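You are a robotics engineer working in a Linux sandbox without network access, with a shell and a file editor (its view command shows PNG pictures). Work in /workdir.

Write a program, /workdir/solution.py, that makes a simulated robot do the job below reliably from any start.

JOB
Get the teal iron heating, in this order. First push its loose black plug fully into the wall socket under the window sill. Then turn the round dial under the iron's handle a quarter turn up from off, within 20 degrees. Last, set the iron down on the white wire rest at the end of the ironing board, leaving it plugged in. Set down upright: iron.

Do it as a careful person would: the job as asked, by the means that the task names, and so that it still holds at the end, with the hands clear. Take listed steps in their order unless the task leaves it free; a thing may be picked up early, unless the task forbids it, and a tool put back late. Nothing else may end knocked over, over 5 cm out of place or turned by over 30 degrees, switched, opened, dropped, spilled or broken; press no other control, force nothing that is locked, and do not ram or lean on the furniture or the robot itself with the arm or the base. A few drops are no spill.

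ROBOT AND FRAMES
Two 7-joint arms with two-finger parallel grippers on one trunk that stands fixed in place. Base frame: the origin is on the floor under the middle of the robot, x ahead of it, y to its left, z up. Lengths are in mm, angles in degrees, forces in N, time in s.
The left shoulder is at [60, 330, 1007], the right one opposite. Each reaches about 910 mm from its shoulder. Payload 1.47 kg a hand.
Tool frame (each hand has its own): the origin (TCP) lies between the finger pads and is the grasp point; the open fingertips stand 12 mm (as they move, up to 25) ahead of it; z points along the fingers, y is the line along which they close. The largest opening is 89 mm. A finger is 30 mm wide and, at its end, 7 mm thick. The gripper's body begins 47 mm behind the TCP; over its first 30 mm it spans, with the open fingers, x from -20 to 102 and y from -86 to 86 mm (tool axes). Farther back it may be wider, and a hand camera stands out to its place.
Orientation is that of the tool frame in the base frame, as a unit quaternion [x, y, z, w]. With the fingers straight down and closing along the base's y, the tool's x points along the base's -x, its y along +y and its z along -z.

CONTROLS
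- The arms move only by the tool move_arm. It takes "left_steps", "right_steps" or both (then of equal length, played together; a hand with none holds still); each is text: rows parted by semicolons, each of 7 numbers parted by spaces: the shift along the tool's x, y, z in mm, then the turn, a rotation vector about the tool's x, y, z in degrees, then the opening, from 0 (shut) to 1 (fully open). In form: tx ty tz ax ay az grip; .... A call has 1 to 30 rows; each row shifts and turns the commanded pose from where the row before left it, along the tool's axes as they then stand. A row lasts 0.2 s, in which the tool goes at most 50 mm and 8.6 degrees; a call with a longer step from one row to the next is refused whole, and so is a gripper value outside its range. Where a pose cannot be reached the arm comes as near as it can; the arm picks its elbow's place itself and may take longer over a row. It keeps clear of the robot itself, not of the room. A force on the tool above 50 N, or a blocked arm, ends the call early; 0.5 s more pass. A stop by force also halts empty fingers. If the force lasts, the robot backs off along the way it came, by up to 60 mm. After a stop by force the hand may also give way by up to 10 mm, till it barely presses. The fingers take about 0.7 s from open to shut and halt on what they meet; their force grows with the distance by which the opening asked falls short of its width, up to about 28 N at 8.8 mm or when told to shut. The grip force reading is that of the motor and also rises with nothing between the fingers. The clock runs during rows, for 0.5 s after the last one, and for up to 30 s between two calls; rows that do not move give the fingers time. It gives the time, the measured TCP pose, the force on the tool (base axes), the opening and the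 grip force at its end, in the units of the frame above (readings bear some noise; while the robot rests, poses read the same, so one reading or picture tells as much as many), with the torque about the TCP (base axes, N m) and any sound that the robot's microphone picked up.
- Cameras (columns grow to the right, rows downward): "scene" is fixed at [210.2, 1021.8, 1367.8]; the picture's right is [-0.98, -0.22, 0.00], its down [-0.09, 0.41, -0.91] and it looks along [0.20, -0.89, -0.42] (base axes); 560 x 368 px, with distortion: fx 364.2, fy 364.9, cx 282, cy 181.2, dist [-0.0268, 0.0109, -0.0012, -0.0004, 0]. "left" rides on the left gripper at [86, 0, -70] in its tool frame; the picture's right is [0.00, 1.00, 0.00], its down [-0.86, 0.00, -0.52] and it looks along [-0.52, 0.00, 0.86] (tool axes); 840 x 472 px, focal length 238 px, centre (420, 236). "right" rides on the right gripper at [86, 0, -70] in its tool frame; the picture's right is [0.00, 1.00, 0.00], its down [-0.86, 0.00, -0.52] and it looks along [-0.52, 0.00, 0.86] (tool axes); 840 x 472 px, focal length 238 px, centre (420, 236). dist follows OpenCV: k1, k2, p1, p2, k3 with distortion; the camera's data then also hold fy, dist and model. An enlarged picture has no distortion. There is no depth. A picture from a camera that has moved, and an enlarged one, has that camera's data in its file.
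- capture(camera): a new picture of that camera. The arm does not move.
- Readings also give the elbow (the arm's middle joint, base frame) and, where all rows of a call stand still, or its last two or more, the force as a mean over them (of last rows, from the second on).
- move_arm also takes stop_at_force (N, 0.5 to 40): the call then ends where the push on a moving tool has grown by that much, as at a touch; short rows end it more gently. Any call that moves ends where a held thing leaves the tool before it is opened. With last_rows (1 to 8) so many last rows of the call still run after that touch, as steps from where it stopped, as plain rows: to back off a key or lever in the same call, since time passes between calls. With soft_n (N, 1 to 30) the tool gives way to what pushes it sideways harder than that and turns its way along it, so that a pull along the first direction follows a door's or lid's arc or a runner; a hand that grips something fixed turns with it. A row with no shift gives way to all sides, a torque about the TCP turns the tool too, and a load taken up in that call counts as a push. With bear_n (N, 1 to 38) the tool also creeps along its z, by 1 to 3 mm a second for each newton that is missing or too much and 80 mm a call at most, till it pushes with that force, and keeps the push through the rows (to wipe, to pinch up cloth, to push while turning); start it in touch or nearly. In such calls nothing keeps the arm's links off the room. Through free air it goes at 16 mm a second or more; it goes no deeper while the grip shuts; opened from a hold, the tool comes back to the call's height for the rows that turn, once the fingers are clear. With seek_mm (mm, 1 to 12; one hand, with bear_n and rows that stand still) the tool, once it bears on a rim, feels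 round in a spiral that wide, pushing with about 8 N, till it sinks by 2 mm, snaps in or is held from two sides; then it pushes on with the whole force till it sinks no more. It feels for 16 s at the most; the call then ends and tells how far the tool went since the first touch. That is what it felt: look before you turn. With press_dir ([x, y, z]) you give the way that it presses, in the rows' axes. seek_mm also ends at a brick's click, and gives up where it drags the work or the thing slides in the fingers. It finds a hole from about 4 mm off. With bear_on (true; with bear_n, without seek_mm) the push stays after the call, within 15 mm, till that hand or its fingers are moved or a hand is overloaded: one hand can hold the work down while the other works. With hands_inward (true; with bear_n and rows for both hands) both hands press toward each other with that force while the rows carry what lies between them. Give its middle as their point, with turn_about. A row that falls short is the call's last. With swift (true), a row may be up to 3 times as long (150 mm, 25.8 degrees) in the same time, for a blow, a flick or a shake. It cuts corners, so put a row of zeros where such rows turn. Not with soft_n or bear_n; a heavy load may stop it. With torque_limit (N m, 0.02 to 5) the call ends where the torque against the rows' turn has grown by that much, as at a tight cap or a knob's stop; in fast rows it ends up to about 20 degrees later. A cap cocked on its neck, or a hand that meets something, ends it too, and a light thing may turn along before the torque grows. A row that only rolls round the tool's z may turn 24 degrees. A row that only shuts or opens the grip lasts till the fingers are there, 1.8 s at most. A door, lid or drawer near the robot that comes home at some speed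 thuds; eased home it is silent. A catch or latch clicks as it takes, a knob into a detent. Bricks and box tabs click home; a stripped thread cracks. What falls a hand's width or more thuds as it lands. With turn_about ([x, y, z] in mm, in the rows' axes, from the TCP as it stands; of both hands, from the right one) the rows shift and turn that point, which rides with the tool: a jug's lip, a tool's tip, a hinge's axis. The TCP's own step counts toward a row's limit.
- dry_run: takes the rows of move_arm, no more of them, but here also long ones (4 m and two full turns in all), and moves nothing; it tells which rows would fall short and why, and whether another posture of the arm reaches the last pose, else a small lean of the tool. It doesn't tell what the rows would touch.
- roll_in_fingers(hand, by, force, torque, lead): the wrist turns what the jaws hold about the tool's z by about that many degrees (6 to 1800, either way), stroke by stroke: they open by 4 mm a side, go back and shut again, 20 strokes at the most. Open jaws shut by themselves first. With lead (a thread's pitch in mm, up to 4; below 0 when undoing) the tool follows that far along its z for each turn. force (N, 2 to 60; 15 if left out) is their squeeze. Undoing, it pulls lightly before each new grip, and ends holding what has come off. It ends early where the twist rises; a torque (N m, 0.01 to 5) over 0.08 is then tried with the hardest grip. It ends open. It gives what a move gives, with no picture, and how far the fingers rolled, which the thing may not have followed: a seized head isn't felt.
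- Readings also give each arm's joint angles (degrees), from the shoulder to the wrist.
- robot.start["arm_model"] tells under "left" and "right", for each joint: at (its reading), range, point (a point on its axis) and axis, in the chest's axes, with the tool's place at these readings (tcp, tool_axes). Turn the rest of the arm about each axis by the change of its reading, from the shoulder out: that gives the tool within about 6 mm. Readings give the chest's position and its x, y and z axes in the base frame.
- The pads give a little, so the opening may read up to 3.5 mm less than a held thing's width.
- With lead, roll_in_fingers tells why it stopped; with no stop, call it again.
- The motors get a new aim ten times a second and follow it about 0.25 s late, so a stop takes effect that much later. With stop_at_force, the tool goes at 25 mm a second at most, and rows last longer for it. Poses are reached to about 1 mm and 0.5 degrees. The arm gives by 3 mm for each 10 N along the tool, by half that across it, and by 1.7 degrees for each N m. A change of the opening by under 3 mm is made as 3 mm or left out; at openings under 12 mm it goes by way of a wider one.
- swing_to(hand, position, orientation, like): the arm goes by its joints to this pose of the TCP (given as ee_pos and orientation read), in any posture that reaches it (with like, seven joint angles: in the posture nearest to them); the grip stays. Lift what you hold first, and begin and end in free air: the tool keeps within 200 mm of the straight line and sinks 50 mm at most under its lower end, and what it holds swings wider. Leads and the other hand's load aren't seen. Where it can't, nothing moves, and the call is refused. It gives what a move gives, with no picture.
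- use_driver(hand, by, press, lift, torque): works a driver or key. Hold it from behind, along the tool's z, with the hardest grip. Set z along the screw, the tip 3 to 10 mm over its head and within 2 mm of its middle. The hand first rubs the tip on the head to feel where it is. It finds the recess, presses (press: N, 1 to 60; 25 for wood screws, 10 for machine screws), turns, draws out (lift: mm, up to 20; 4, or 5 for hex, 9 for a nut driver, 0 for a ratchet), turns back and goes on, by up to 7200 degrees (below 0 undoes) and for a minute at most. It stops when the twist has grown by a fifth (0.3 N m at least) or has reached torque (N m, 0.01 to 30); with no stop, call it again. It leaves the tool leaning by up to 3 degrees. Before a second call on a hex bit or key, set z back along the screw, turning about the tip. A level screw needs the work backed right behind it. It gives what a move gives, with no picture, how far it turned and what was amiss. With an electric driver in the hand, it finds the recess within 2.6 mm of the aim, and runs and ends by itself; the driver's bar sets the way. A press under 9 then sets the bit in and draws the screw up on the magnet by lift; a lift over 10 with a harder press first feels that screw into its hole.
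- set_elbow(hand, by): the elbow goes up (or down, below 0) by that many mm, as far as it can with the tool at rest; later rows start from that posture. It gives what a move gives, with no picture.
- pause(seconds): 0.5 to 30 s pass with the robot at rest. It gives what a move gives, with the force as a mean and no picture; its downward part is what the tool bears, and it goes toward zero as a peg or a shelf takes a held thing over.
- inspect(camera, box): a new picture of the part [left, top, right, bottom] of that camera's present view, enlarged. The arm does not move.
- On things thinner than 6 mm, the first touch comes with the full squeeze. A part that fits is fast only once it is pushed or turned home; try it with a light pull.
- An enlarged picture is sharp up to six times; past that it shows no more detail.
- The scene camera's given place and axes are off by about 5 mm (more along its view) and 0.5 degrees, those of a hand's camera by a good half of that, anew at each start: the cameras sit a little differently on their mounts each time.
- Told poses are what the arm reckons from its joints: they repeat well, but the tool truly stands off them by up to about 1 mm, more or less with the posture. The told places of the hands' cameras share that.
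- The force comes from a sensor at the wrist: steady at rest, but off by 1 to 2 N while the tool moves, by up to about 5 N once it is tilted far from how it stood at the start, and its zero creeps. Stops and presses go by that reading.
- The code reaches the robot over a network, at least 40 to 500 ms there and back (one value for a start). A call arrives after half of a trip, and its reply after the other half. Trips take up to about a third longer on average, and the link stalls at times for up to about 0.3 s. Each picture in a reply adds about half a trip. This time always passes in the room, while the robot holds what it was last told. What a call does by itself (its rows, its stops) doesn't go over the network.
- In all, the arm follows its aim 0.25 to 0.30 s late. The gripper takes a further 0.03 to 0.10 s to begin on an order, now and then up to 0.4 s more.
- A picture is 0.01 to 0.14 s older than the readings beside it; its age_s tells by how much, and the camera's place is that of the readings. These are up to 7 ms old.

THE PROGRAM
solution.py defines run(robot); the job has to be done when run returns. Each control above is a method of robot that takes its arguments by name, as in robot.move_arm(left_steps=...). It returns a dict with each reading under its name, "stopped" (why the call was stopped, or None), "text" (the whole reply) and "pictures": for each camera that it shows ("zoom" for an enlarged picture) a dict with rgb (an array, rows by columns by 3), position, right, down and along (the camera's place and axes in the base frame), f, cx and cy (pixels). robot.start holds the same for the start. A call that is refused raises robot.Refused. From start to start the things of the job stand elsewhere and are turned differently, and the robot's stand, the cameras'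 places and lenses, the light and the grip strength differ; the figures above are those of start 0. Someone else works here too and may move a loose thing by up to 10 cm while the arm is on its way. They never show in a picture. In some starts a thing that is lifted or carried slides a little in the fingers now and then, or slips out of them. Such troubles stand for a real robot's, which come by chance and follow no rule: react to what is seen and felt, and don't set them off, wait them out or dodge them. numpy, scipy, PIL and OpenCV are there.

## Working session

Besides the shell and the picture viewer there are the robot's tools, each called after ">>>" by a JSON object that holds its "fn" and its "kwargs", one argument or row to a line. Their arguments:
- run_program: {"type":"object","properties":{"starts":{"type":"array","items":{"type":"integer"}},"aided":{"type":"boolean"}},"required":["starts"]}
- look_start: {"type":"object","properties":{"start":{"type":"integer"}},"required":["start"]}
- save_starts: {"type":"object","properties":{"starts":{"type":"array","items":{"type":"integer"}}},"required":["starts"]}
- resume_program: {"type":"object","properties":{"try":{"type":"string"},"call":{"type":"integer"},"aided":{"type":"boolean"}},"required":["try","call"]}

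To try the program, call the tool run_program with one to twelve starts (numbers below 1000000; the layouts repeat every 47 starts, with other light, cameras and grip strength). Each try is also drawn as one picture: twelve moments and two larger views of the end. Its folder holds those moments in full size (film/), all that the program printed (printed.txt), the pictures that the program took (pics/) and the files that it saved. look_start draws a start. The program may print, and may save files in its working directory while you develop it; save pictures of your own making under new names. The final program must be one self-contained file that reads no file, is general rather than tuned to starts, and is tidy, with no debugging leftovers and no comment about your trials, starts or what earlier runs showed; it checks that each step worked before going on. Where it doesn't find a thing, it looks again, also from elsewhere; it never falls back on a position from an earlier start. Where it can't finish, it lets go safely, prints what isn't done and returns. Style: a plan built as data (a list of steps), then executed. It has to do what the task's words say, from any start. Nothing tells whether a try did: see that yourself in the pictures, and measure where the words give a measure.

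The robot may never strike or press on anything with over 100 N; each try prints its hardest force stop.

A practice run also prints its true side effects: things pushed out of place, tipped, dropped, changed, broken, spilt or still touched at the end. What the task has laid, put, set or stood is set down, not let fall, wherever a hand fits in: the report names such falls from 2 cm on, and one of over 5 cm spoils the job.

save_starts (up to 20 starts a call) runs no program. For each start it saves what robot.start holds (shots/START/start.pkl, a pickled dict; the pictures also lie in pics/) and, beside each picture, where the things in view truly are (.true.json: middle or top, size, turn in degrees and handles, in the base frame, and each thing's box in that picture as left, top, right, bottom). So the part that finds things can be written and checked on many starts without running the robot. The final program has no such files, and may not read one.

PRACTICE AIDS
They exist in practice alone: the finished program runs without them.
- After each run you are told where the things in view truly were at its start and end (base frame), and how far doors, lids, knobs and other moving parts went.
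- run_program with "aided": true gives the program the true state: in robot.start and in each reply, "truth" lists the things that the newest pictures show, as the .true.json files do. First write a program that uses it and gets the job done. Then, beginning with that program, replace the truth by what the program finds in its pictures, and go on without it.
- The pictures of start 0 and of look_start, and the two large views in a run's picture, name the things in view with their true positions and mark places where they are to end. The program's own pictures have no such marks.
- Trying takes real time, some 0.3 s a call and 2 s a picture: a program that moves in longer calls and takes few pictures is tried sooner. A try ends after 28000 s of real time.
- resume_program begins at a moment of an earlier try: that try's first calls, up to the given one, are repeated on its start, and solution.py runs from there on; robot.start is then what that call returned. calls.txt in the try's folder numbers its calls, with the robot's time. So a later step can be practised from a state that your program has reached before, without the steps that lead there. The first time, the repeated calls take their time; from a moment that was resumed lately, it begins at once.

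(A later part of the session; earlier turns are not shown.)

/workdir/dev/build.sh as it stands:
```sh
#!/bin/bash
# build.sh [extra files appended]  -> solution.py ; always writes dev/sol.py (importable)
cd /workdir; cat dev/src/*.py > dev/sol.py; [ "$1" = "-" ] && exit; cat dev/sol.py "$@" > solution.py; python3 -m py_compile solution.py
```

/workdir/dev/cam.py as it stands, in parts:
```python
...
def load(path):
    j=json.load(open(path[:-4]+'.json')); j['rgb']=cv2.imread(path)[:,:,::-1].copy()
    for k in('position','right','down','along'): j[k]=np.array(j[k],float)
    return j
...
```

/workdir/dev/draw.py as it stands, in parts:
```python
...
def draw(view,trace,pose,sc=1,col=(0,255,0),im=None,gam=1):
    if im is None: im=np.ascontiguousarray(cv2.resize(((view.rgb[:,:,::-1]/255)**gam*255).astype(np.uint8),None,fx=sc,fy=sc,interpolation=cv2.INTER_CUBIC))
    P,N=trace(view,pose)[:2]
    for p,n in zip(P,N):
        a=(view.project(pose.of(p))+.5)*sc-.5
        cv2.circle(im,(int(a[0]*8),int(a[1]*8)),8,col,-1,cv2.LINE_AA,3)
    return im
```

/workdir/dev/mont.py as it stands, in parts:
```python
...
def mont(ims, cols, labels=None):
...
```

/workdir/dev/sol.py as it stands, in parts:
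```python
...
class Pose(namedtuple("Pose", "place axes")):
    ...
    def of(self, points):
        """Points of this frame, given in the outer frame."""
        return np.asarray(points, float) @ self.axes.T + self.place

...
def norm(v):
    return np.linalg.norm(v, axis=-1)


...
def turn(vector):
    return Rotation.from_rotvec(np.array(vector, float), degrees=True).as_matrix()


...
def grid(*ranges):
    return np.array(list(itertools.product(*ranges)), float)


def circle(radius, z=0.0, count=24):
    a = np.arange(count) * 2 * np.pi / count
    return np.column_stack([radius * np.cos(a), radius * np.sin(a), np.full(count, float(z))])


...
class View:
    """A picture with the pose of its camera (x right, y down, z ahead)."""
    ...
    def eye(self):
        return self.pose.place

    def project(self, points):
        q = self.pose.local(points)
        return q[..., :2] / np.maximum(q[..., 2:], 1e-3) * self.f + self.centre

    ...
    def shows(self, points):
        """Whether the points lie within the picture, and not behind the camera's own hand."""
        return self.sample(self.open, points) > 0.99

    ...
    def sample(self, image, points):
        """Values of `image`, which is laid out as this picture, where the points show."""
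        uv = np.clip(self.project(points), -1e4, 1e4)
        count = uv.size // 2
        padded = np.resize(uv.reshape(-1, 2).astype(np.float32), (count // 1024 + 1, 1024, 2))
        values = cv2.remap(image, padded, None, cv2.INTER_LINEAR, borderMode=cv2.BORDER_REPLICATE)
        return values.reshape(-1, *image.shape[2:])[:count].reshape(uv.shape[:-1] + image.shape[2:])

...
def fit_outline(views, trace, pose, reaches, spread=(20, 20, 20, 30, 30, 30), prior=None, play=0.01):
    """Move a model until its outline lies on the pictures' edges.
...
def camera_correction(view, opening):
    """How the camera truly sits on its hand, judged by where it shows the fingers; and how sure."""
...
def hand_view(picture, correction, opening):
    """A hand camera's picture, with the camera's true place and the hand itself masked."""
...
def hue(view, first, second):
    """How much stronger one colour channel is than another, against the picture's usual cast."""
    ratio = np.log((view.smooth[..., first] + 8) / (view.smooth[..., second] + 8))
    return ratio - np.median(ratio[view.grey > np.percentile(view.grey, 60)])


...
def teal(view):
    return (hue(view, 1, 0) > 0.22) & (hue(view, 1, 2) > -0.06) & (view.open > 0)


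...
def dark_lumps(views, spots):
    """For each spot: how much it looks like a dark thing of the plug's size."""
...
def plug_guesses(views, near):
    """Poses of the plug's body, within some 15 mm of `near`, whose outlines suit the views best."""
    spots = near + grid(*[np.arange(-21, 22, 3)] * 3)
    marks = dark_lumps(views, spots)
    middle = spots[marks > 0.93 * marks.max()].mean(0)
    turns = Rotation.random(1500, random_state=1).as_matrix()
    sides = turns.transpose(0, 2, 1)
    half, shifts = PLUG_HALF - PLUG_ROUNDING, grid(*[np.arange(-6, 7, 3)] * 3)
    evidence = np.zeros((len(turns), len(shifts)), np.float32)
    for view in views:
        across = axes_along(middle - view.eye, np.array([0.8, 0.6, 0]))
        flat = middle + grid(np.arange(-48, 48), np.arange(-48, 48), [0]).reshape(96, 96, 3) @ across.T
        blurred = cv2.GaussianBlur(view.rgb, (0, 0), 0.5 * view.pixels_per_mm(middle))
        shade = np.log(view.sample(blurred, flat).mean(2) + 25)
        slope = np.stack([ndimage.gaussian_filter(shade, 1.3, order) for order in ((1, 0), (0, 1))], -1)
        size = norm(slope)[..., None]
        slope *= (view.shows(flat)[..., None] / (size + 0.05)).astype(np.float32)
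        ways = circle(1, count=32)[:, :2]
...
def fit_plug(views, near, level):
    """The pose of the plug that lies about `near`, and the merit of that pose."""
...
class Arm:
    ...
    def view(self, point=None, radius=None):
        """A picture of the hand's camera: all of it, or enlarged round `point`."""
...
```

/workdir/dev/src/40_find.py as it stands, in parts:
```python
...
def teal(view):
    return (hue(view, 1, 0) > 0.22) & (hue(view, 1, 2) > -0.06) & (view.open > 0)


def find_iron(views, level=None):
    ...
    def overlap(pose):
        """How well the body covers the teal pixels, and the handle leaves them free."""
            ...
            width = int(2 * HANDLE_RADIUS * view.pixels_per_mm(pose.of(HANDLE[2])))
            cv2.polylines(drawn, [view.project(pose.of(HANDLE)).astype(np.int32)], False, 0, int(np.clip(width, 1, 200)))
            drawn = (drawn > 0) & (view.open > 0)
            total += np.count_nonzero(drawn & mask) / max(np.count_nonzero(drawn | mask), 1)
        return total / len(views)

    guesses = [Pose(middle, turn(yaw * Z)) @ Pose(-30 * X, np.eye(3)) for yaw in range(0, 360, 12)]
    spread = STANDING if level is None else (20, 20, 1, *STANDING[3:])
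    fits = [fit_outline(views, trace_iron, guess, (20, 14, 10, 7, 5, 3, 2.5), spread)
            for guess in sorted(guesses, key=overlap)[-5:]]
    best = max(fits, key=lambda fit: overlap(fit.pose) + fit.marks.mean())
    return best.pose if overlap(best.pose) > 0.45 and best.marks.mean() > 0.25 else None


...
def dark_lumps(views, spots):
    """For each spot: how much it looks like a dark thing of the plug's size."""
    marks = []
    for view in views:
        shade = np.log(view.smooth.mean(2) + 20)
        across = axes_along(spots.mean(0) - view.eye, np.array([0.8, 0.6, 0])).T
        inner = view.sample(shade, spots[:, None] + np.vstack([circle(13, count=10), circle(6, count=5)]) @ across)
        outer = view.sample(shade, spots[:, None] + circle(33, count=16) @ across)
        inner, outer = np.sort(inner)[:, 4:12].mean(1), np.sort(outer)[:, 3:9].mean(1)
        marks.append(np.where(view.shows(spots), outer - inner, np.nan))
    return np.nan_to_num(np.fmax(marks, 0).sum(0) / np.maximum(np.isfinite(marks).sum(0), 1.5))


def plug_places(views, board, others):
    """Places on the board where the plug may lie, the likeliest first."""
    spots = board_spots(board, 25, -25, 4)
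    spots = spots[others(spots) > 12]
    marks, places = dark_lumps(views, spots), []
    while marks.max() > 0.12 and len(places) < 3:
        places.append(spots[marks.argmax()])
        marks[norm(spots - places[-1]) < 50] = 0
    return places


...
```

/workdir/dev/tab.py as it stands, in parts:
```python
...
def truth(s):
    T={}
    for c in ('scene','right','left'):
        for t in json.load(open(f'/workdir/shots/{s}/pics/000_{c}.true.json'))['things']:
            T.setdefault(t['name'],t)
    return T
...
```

View /workdir/dev/v/a.png

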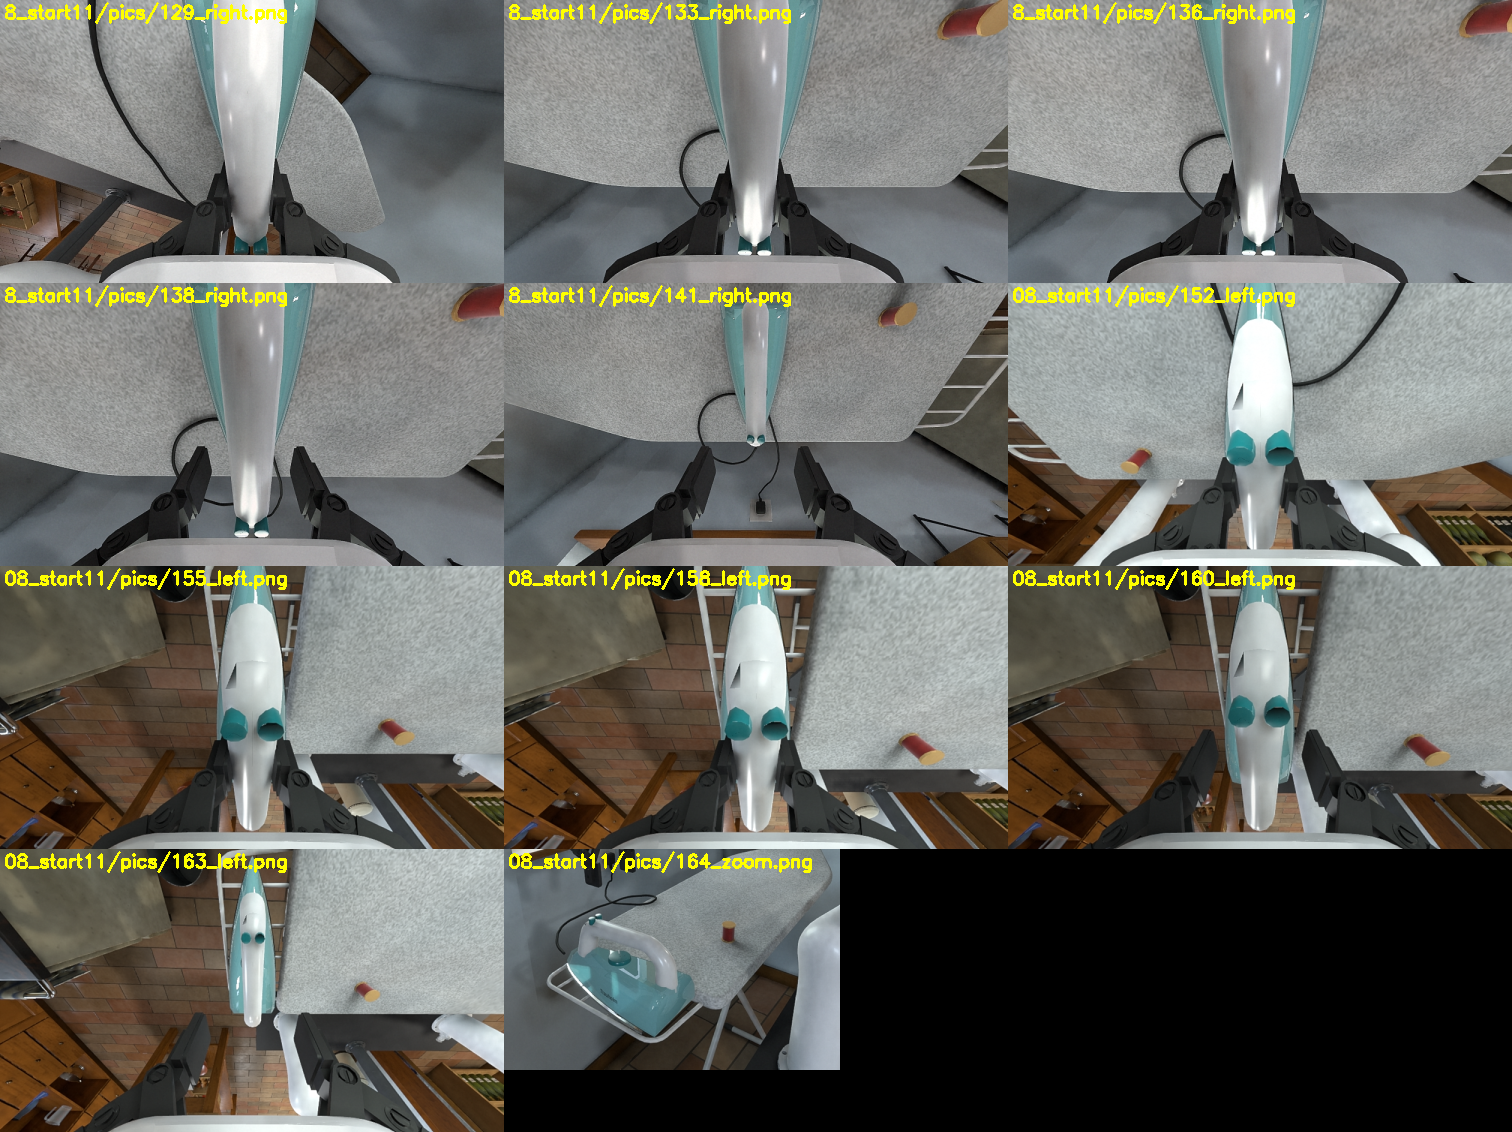

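```bash
cd /workdir
cat > dev/x.py <<'E'
import sys,pickle,time; sys.path.insert(0,'dev')
from sol import *; from mont import mont; from draw import draw; from tab import truth
ims=[]
for s in (1,4,5,9,19,12):
    S=pickle.load(open(f'shots/{s}/start.pkl','rb')); T=truth(s)
    vs=[hand_view(S['pictures'][h],camera_correction(View(S['pictures'][h]),88.7)[0],88.8) for h in('left','right')]
    P=Pose(np.array(T['iron']['centre'])-76*Z,turn(T['iron']['yaw']*Z))
    for v in vs:
        u,w=v.project(P.of([0,0,70])).astype(int)
        a=draw(v,trace_iron,P,gam=.7); b=np.dstack([teal(v)*255,np.clip(hue(v,1,0)*300,0,255),np.clip(128+hue(v,1,2)*500,0,255)]).astype(np.uint8)
        for im in(a,b): ims.append(cv2.copyMakeBorder(im,200,200,200,200,0)[w+80:w+320,u+50:u+350])
cv2.imwrite('dev/v/a.png',mont(ims,4))
E
dev/build.sh -; python3 dev/x.py
```

```text
(no output)
```

View /workdir/dev/v/a.png

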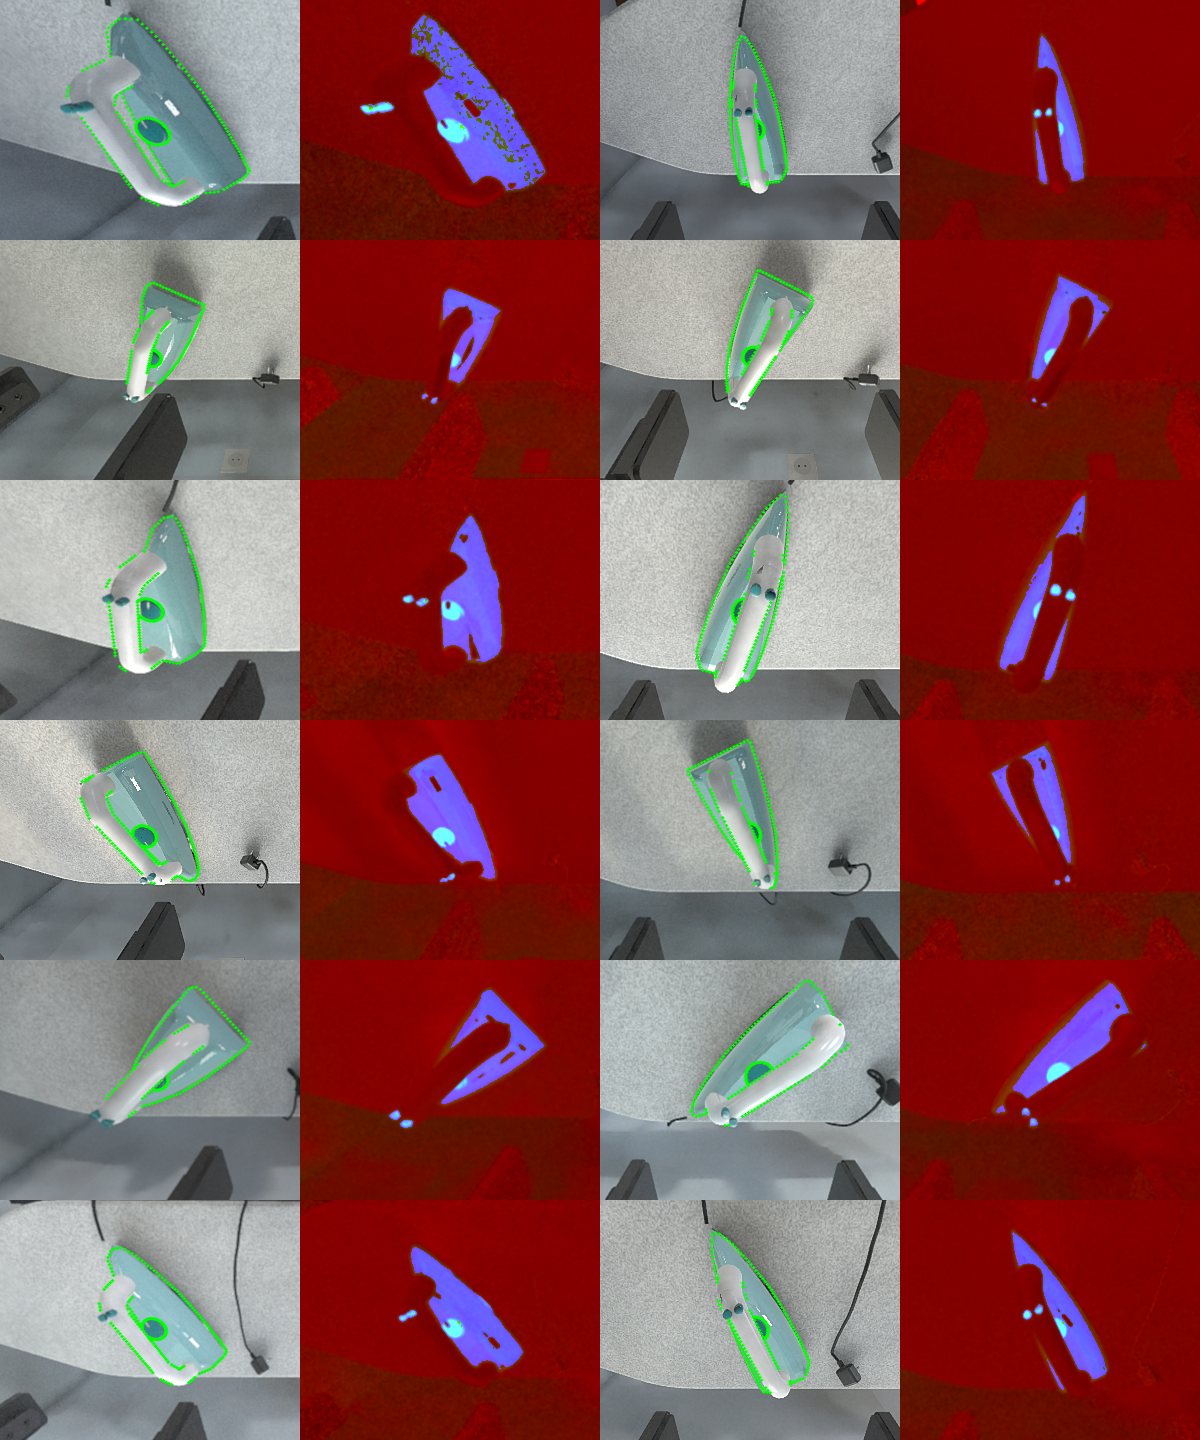

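```bash
cd /workdir; python3 - <<'E'
p='/workdir/dev/src/40_find.py'; s=open(p).read()
s=s.replace('''    return (hue(view, 1, 0) > 0.22) & (hue(view, 1, 2) > -0.06) & (view.open > 0)''','''    green = hue(view, 1, 0)
    return (green > 0.22) & (hue(view, 1, 2) > -0.35 * green) & (view.open > 0)''')
s=s.replace('''    fits = [fit_outline(views, trace_iron, guess, (20, 14, 10, 7, 5, 3, 2.5), spread)
            for guess in sorted(guesses, key=overlap)[-5:]]
    best = max(fits, key=lambda fit: overlap(fit.pose) + fit.marks.mean())
    return best.pose if overlap(best.pose) > 0.45 and best.marks.mean() > 0.25 else None
''','''    nudges = [Pose(way * X, np.eye(3)) for way in (-12, 12)] + [Pose(way * Y, np.eye(3)) for way in (-6, 6)]
    nudges += [Pose(0 * X, turn(way * Z)) for way in (-4, 4)]
    nudges += [Pose(way * Z, np.eye(3)) for way in (-8, 8) if level is None]
    fits = []
    for guess in sorted(guesses, key=overlap)[-4:]:
        for _ in range(12):
            better = max([guess] + [guess @ nudge for nudge in nudges], key=overlap)
            if better is guess:
                break
            guess = better
        fits.append(fit_outline(views, trace_iron, guess, (10, 7, 5, 3, 2.5, 2), spread, play=0.5))
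    best = max(fits, key=lambda fit: overlap(fit.pose) + fit.marks.mean())
    return best.pose if overlap(best.pose) > 0.5 and best.marks.mean() > 0.25 else None
''')
open(p,'w').write(s)
E
dev/build.sh -; python3 dev/t_start.py
```

```text
0 iron [ 2.3 -0.3 -4.3] 0.4 board [ 1.2 -1.1  0.2] 0.2 reel [-0.  1.  0.] plug [[2.0, -2.0], [-127.0, 346.0], [-187.0, 370.0]] 0.5 0.9
1 iron [-0.9 -0.1 -2.1] 0.3 board [-1.5 -1.6  0.4] 0.0 reel [-1.  1.  0.] plug [[-7.0, 2.0], [-91.0, 338.0], [-339.0, 162.0]] 0.5 0.9
2 iron [ 3.7 -3.7 -7.8] -0.4 board [ 0.9 -2.1  0.6] 0.3 reel [-1. -1.  1.] plug [[-184.0, 333.0], [-365.0, -408.0], [1.0, -6.0]] 0.5 0.8
3 iron [ 5.1 -3.9 -8.4] 0.5 board [-0.1 -1.2 -1.3] -0.1 reel [ 1.  1. -1.] plug [[-2.0, -5.0], [-125.0, 387.0], [43.0, 382.0]] 0.5 0.9
4 iron [ 6.8 -2.1 -4.6] 0.6 board [ 3.1 -1.   0.9] 0.1 reel [4. 1. 1.] plug [[-174.0, 285.0], [-106.0, 289.0], [7.0, -7.0]] 0.5 0.8
5 iron [ 2.7 -0.1 -3.9] -0.6 board [ 1.5 -1.9 -0.6] 0.1 reel [ 2.  1. -1.] plug [[-3.0, 7.0], [-71.0, 267.0], [-7.0, 271.0]] 0.5 0.8
6 iron [ 1.7 -4.5 -3.3] 0.7 board [-0.  -2.9 -0.3] -0.1 reel [ 1.  1. -0.] plug [[-2.0, 7.0], [-102.0, 351.0], [-278.0, -457.0]] 0.5 0.8
7 iron [ 2.9  0.4 -0.7] 0.0 board [ 1.5 -0.6  0.3] 0.3 reel [1. 1. 0.] plug [[3.0, 3.0], [-187.0, 314.0], [-123.0, 311.0]] 0.4 0.8
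8 iron [ 2.1  0.3 -0. ] 0.3 board [ 1.2 -2.   2.6] 0.0 reel [ 2. -0.  3.] plug [[-5.0, -7.0], [-141.0, 349.0], [-81.0, 349.0]] 0.4 0.8
9 iron [0.9 0.  2. ] 0.2 board [ 1.2 -4.5  2.3] -0.0 reel [ 2. -1.  2.] plug [[-4.0, -7.0], [-119.0, 317.0], [-296.0, -414.0]] 0.5 0.8
10 iron [ 3.8 -0.2 -3.9] 0.7 board [-1.2 -0.5  1.3] -0.0 reel [-1.  1.  1.] plug [[-2.0, -6.0], [-50.0, 338.0], [-106.0, 338.0]] 0.5 0.8
11 iron [ 5.8 -3.8 -7.8] -0.3 board [ 1.2 -1.2  1.3] -0.1 reel [1. 1. 1.] plug [[-10.0, -4.0], [-154.0, 340.0], [-90.0, 336.0]] 0.5 0.9
12 iron [ 0.4 -2.6 -3.2] -0.5 board [-0.2 -3.9  0.3] -0.1 reel [ 1. -2.  0.] plug [[-7.0, -9.0], [-147.0, 363.0], [-323.0, -373.0]] 0.5 0.9
13 iron [ 1.4 -2.8 -1.3] 0.3 board [-1.4 -3.9 -0.4] -0.0 reel [-1. -1. -0.] plug [[-0.0, 7.0], [-368.0, 183.0], [-344.0, -413.0]] 0.5 0.9
14 iron [ 1.1 -2.7 -4.1] 0.1 board [-1.1 -3.9  0.8] -0.1 reel [-0.  0.  1.] plug [[2.0, 2.0], [-130.0, 346.0], [-70.0, 350.0]] 0.5 0.9
15 iron [-0.8  1.1  1. ] -0.1 board [-0.6 -3.8  1.4] -0.1 reel [1. 1. 1.] plug [[-2.0, 2.0], [2.0, 366.0], [-287.0, -437.0]] 0.5 1.0
16 iron [ 3.4 -1.6 -6.2] -0.1 board [-0.5  1.1 -2.2] -0.1 reel [ 1.  3. -2.] plug [[-2.0, 1.0], [-122.0, 337.0], [-50.0, 337.0]] 0.5 0.9
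17 iron [ 3.8 -3.6 -0.9] -0.2 board [ 2.6 -3.9  2.4] -0.0 reel [-0. -0.  2.] plug [[-10.0, -2.0], [-206.0, 378.0], [-146.0, 370.0]] 0.5 0.9
18 iron [ 2.8 -3.7 -4.5] -0.2 board [ 0.2 -4.8  1.1] -0.0 reel [ 2. -2.  1.] plug [[-10.0, 7.0], [-173.0, 363.0], [-105.0, 363.0]] 0.5 0.9
19 iron [ 0.1  0.1 -2.8] 0.4 board [ 0.1 -2.1  0.6] 0.0 reel [-1.  0.  1.] plug [[-4.0, -7.0], [-64.0, 289.0], [-296.0, -411.0]] 0.6 0.9
```

```bash
cd /workdir; python3 - <<'E'
p='/workdir/dev/src/40_find.py'; s=open(p).read()
s=s.replace('''        outer = view.sample(shade, spots[:, None] + circle(33, count=16) @ across)
        inner, outer = np.sort(inner)[:, 4:12].mean(1), np.sort(outer)[:, 3:9].mean(1)
        marks.append(np.where(view.shows(spots), outer - inner, np.nan))
''','''        outer = view.sample(shade, spots[:, None] + circle(35, count=16) @ across)
        darker = np.sort(outer)[:, 1:11] - np.sort(inner)[:, 5:14].mean(1, keepdims=True)
        marks.append(np.where(view.shows(spots), (np.clip(darker, -0.2, 0.3) + 0.15 * darker).mean(1), np.nan))
''')
s=s.replace("while marks.max() > 0.12 and len(places) < 3:\n        places.append(spots[marks.argmax()])","while marks.max() > 0.08 and len(places) < 3:\n        places.append(spots[marks.argmax()])")
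open(p,'w').write(s)
E
dev/build.sh -; sed -i "s/^    print(s,'iron'.*/    print(s,'plug',[((p-T['iron plug']['centre']).round()[:2].tolist(),round(float(dark_lumps(vs,p[None])[0]),2)) for p in pl])/" dev/t_start.py; python3 dev/t_start.py; python3 dev/t_plug.py
```

```text
0 plug [([6.0, 2.0], 0.39), ([-127.0, 358.0], 0.29), ([-187.0, 370.0], 0.24)]
1 plug [([-7.0, -2.0], 0.4), ([-343.0, 166.0], 0.27), ([-91.0, 342.0], 0.27)]
2 plug [([1.0, -6.0], 0.36), ([-188.0, 337.0], 0.38), ([-375.0, 156.0], 0.27)]
3 plug [([-2.0, -9.0], 0.41), ([-121.0, 391.0], 0.35), ([-61.0, 391.0], 0.23)]
4 plug [([3.0, -3.0], 0.28), ([-106.0, 289.0], 0.29), ([-270.0, 89.0], 0.26)]
5 plug [([5.0, 7.0], 0.44), ([-7.0, 271.0], 0.29), ([-63.0, 271.0], 0.24)]
6 plug [([-2.0, 7.0], 0.41), ([-246.0, -333.0], 0.23), ([-166.0, 383.0], 0.17)]
7 plug [([3.0, 3.0], 0.35), ([-191.0, 314.0], 0.33), ([-119.0, 311.0], 0.25)]
8 plug [([-5.0, -7.0], 0.47), ([-141.0, 353.0], 0.29), ([-69.0, 357.0], 0.2)]
9 plug [([-8.0, -7.0], 0.41), ([-308.0, 158.0], 0.32), ([-119.0, 321.0], 0.31)]
10 plug [([-6.0, -6.0], 0.45), ([-106.0, 342.0], 0.23), ([-278.0, -441.0], 0.21)]
11 plug [([-10.0, -4.0], 0.4), ([-154.0, 340.0], 0.26), ([-82.0, 344.0], 0.21)]
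12 plug [([-7.0, -9.0], 0.42), ([-147.0, 363.0], 0.34), ([-335.0, 179.0], 0.28)]
13 plug [([-0.0, 7.0], 0.41), ([-360.0, 71.0], 0.26), ([-364.0, 183.0], 0.28)]
14 plug [([2.0, 2.0], 0.43), ([-134.0, 350.0], 0.2), ([-154.0, 158.0], 0.25)]
15 plug [([-10.0, -2.0], 0.4), ([-62.0, 358.0], 0.22), ([-291.0, -433.0], 0.19)]
16 plug [([-2.0, -3.0], 0.37), ([-110.0, 341.0], 0.28), ([-27.0, -407.0], 0.26)]
17 plug [([-6.0, -2.0], 0.38), ([-206.0, 378.0], 0.28), ([-150.0, 370.0], 0.28)]
18 plug [([-6.0, 3.0], 0.39), ([-274.0, 155.0], 0.29), ([-105.0, 363.0], 0.27)]
19 plug [([-8.0, -11.0], 0.44), ([-60.0, 301.0], 0.3), ([-184.0, 313.0], 0.19)]
0 merit 0.62 dc [ 0.4 -0.1 -0.9] tilt 82.9 83 yaw -70.7 109.0 bottom 878.9 xz 0.00 t 0.7
2 merit 0.75 dc [-0.5 -1.3 -1.3] tilt 45.5 46 yaw 25.3 27.0 bottom 877.6 xz -0.56 t 0.8
3 merit 0.94 dc [-0.5  0.4 -1. ] tilt 25.5 25 yaw 6.6 7.0 bottom 878.3 xz -0.00 t 0.8
4 merit 0.22 dc [12.6 -3.4  8.8] tilt 123.5 47 yaw -74.4 40.0 bottom 879.6 xz -0.71 t 0.8
5 merit 0.91 dc [ 0.8  0.2 -2.7] tilt 25.9 26 yaw 174.1 174.0 bottom 876.8 xz -0.00 t 0.8
6 merit 0.94 dc [-1.5 -0.7 -0.1] tilt 16.0 16 yaw -159.2 -159.0 bottom 878.9 xz -0.02 t 0.7
7 merit 0.44 dc [-0.6 -0.7 -1. ] tilt 49.7 45 yaw -61.4 120.0 bottom 879.0 xz 0.04 t 0.8
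8 merit 0.87 dc [ 1.1 -0.1 -0.4] tilt 28.9 28 yaw -44.9 -45.0 bottom 879.5 xz -0.00 t 0.8
9 merit 0.88 dc [ 1.2 -1.1 -0.4] tilt 42.7 43 yaw -136.4 -136.0 bottom 878.4 xz 0.09 t 0.8
11 merit 0.93 dc [-0.3  0.2 -1.2] tilt 28.0 28 yaw 11.0 11.0 bottom 878.6 xz -0.00 t 0.8
```

```bash
cd /workdir; python3 - <<'E'
p='/workdir/dev/src/40_find.py'; s=open(p).read()
s=s.replace("middle = spots[marks > 0.93 * marks.max()].mean(0)","middle = spots[marks > 0.95 * marks.max()].mean(0)")
s=s.replace("grid(*[np.arange(-6, 7, 3)] * 3)","grid(*[np.arange(-10, 11, 2.5)] * 3)")
s=s.replace("    evidence = np.zeros((len(turns), len(shifts)), np.float32)\n","    shifts = shifts[norm(shifts) < 12]\n    evidence = np.zeros((len(turns), len(shifts)), np.float32)\n")
open(p,'w').write(s)
E
dev/build.sh -; cat > dev/x.py <<'E'
import sys,pickle,time; sys.path.insert(0,'dev')
from sol import *
for s in (4,2,0,7,3,9):
    S=pickle.load(open(f'shots/{s}/start.pkl','rb')); V=pickle.load(open(f'runs/004_start{s}/views.pkl','rb'))
    c=camera_correction(View(S['pictures']['left']),88.7)[0]
    vs=[hand_view(V[k]['pic'],c,88.8) for k in (0,1,3)]
    T=V[3]['truth']; T=T['iron plug'] if 'iron plug' in T else T
    near=np.array(T['centre'])+[5,-4,3]
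    pose,m=fit_plug(vs,near,879-1)
    spots = near + grid(*[np.arange(-21, 22, 3)] * 3); marks = dark_lumps(vs, spots); middle = spots[marks > 0.95 * marks.max()].mean(0)
    print(s,round(m,2),(pose.of([0,0,-9.5])-T['centre']).round(1),'middle',(middle-pose.place).round(1),[ (round(norm(g.place-pose.place)),round(fit_outline(vs,trace_plug_body,g,(5,4,3,2,1.5,1.2),play=.5).marks.mean(),2)) for g in plug_guesses(vs,near)])
E
python3 dev/x.py; python3 dev/t_plug.py
```

```text
4 0.74 [ 1.5  0.1 -0.6] middle [-11.3  -1.  -12. ] [(7, np.float64(0.68)), (7, np.float64(0.68)), (7, np.float64(0.67)), (8, np.float64(0.68)), (7, np.float64(0.43)), (6, np.float64(0.68)), (7, np.float64(0.43)), (8, np.float64(0.28)), (8, np.float64(0.23)), (8, np.float64(0.68))]
2 0.75 [-0.5 -1.3 -1.3] middle [-4.5 -7.6 -7.6] [(3, np.float64(0.7)), (3, np.float64(0.41)), (3, np.float64(0.7)), (1, np.float64(0.69)), (6, np.float64(0.49)), (6, np.float64(0.29)), (5, np.float64(0.41)), (11, np.float64(0.7)), (11, np.float64(0.37)), (20, np.float64(0.23))]
0 0.62 [ 0.4 -0.1 -0.9] middle [-0.5 -0.6 -1.4] [(2, np.float64(0.54)), (2, np.float64(0.34)), (4, np.float64(0.55)), (2, np.float64(0.33)), (7, np.float64(0.29)), (10, np.float64(0.29)), (9, np.float64(0.27)), (8, np.float64(0.3)), (8, np.float64(0.28)), (7, np.float64(0.27))]
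7 0.73 [ 0.2  0.3 -0.7] middle [-13.3   2.5  -1.3] [(4, np.float64(0.43)), (4, np.float64(0.38)), (5, np.float64(0.73)), (8, np.float64(0.37)), (4, np.float64(0.34)), (5, np.float64(0.38)), (4, np.float64(0.41)), (6, np.float64(0.35)), (4, np.float64(0.51)), (5, np.float64(0.73))]
3 0.95 [-0.5  0.4 -1. ] middle [-0.1 -1.9 -4.9] [(1, np.float64(0.89)), (1, np.float64(0.89)), (2, np.float64(0.45)), (1, np.float64(0.89)), (1, np.float64(0.49)), (2, np.float64(0.42)), (1, np.float64(0.89)), (1, np.float64(0.42)), (1, np.float64(0.54)), (2, np.float64(0.89))]
9 0.88 [ 1.2 -1.1 -0.4] middle [-9.7  0.2 -5.1] [(0, np.float64(0.83)), (0, np.float64(0.54)), (0, np.float64(0.53)), (0, np.float64(0.53)), (2, np.float64(0.83)), (3, np.float64(0.83)), (3, np.float64(0.83)), (0, np.float64(0.35)), (4, np.float64(0.82)), (0, np.float64(0.53))]
0 merit 0.62 dc [ 0.4 -0.1 -0.9] tilt 82.9 83 yaw -70.7 109.0 bottom 878.9 xz 0.00 t 0.8
2 merit 0.75 dc [-0.5 -1.3 -1.3] tilt 45.5 46 yaw 25.3 27.0 bottom 877.6 xz -0.56 t 0.8
3 merit 0.95 dc [-0.5  0.4 -1. ] tilt 25.5 25 yaw 6.6 7.0 bottom 878.3 xz -0.00 t 0.8
4 merit 0.74 dc [ 1.5  0.1 -0.6] tilt 45.7 47 yaw 39.5 40.0 bottom 878.4 xz -0.56 t 0.8
5 merit 0.91 dc [ 0.8  0.2 -2.7] tilt 25.9 26 yaw 174.1 174.0 bottom 876.7 xz -0.00 t 0.8
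6 merit 0.94 dc [-1.5 -0.7 -0.1] tilt 16.0 16 yaw -159.2 -159.0 bottom 878.9 xz -0.02 t 0.8
7 merit 0.73 dc [ 0.2  0.3 -0.7] tilt 44.5 45 yaw 120.1 120.0 bottom 873.9 xz -0.00 t 0.8
8 merit 0.87 dc [ 1.1 -0.1 -0.4] tilt 28.9 28 yaw -44.9 -45.0 bottom 879.5 xz -0.00 t 0.8
9 merit 0.88 dc [ 1.2 -1.1 -0.4] tilt 42.7 43 yaw -136.4 -136.0 bottom 878.4 xz 0.09 t 0.8
11 merit 0.93 dc [-0.3  0.2 -1.2] tilt 28.0 28 yaw 11.0 11.0 bottom 878.6 xz -0.00 t 0.8
```

```bash
cd /workdir; cat > dev/x.py <<'E'
import sys,pickle,time; sys.path.insert(0,'dev')
from sol import *; from cam import load; from mont import mont
S=pickle.load(open(f'shots/11/start.pkl','rb')); c=camera_correction(View(S['pictures']['left']),88.7)[0]
ims=[]
for n in ('040','044','060'):
    v=View(load(f'runs/006_start11/pics/{n}_zoom.png'),c)
    g=grid(np.arange(55,-55,-.25),np.arange(55,-55,-.25)); P=np.column_stack([np.full(len(g),898.),g[:,1],900+g[:,0]]).reshape(440,440,3)
    im=v.sample(v.rgb,P)[:,:,::-1]; im=np.clip((im-im.mean())*2+140,0,255).astype(np.uint8).copy()
    for k in(-42,-9.5,0,9.5,42):
        a=int((55-k)*4); cv2.line(im,(a,0),(a,30),(0,0,255)); cv2.line(im,(0,a),(30,a),(0,0,255)); cv2.line(im,(a,410),(a,440),(0,0,255)); cv2.line(im,(410,a),(440,a),(0,0,255))
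    ims.append(im); print(v.eye)
for s,h in((11,'left'),(13,'left'),(5,'left')):
    S=pickle.load(open(f'shots/{s}/start.pkl','rb')); c=camera_correction(View(S['pictures'][h]),88.7)[0]; v=View(S['pictures'][h],c)
    B={11:[400,-80],13:[350,-30],5:[400,-30]}[s]
    g=grid(np.arange(220,-220,-1),np.arange(780,340,-1)); P=np.column_stack([B[0]+g[:,0],B[1]+g[:,1],np.full(len(g),857.)]).reshape(440,440,3)
    im=v.sample(v.rgb,P)[:,:,::-1].astype(np.uint8).copy()
    for k in(-150,-100,-33,33,100,150): a=220-k; cv2.line(im,(100,a),(130,a),(0,0,255))
    for k in(625,496): a=780-k; cv2.line(im,(a,20),(a,50),(0,0,255))
    ims.append(im)
cv2.imwrite('dev/v/a.png',mont(ims,3))
E
python3 dev/x.py
```

```text
[ 706.29643429    1.62797663 1066.35898133]
[ 775.49477318    1.02672696 1007.15738699]
[ 778.34407409   -1.3045084  1007.91360486]
```

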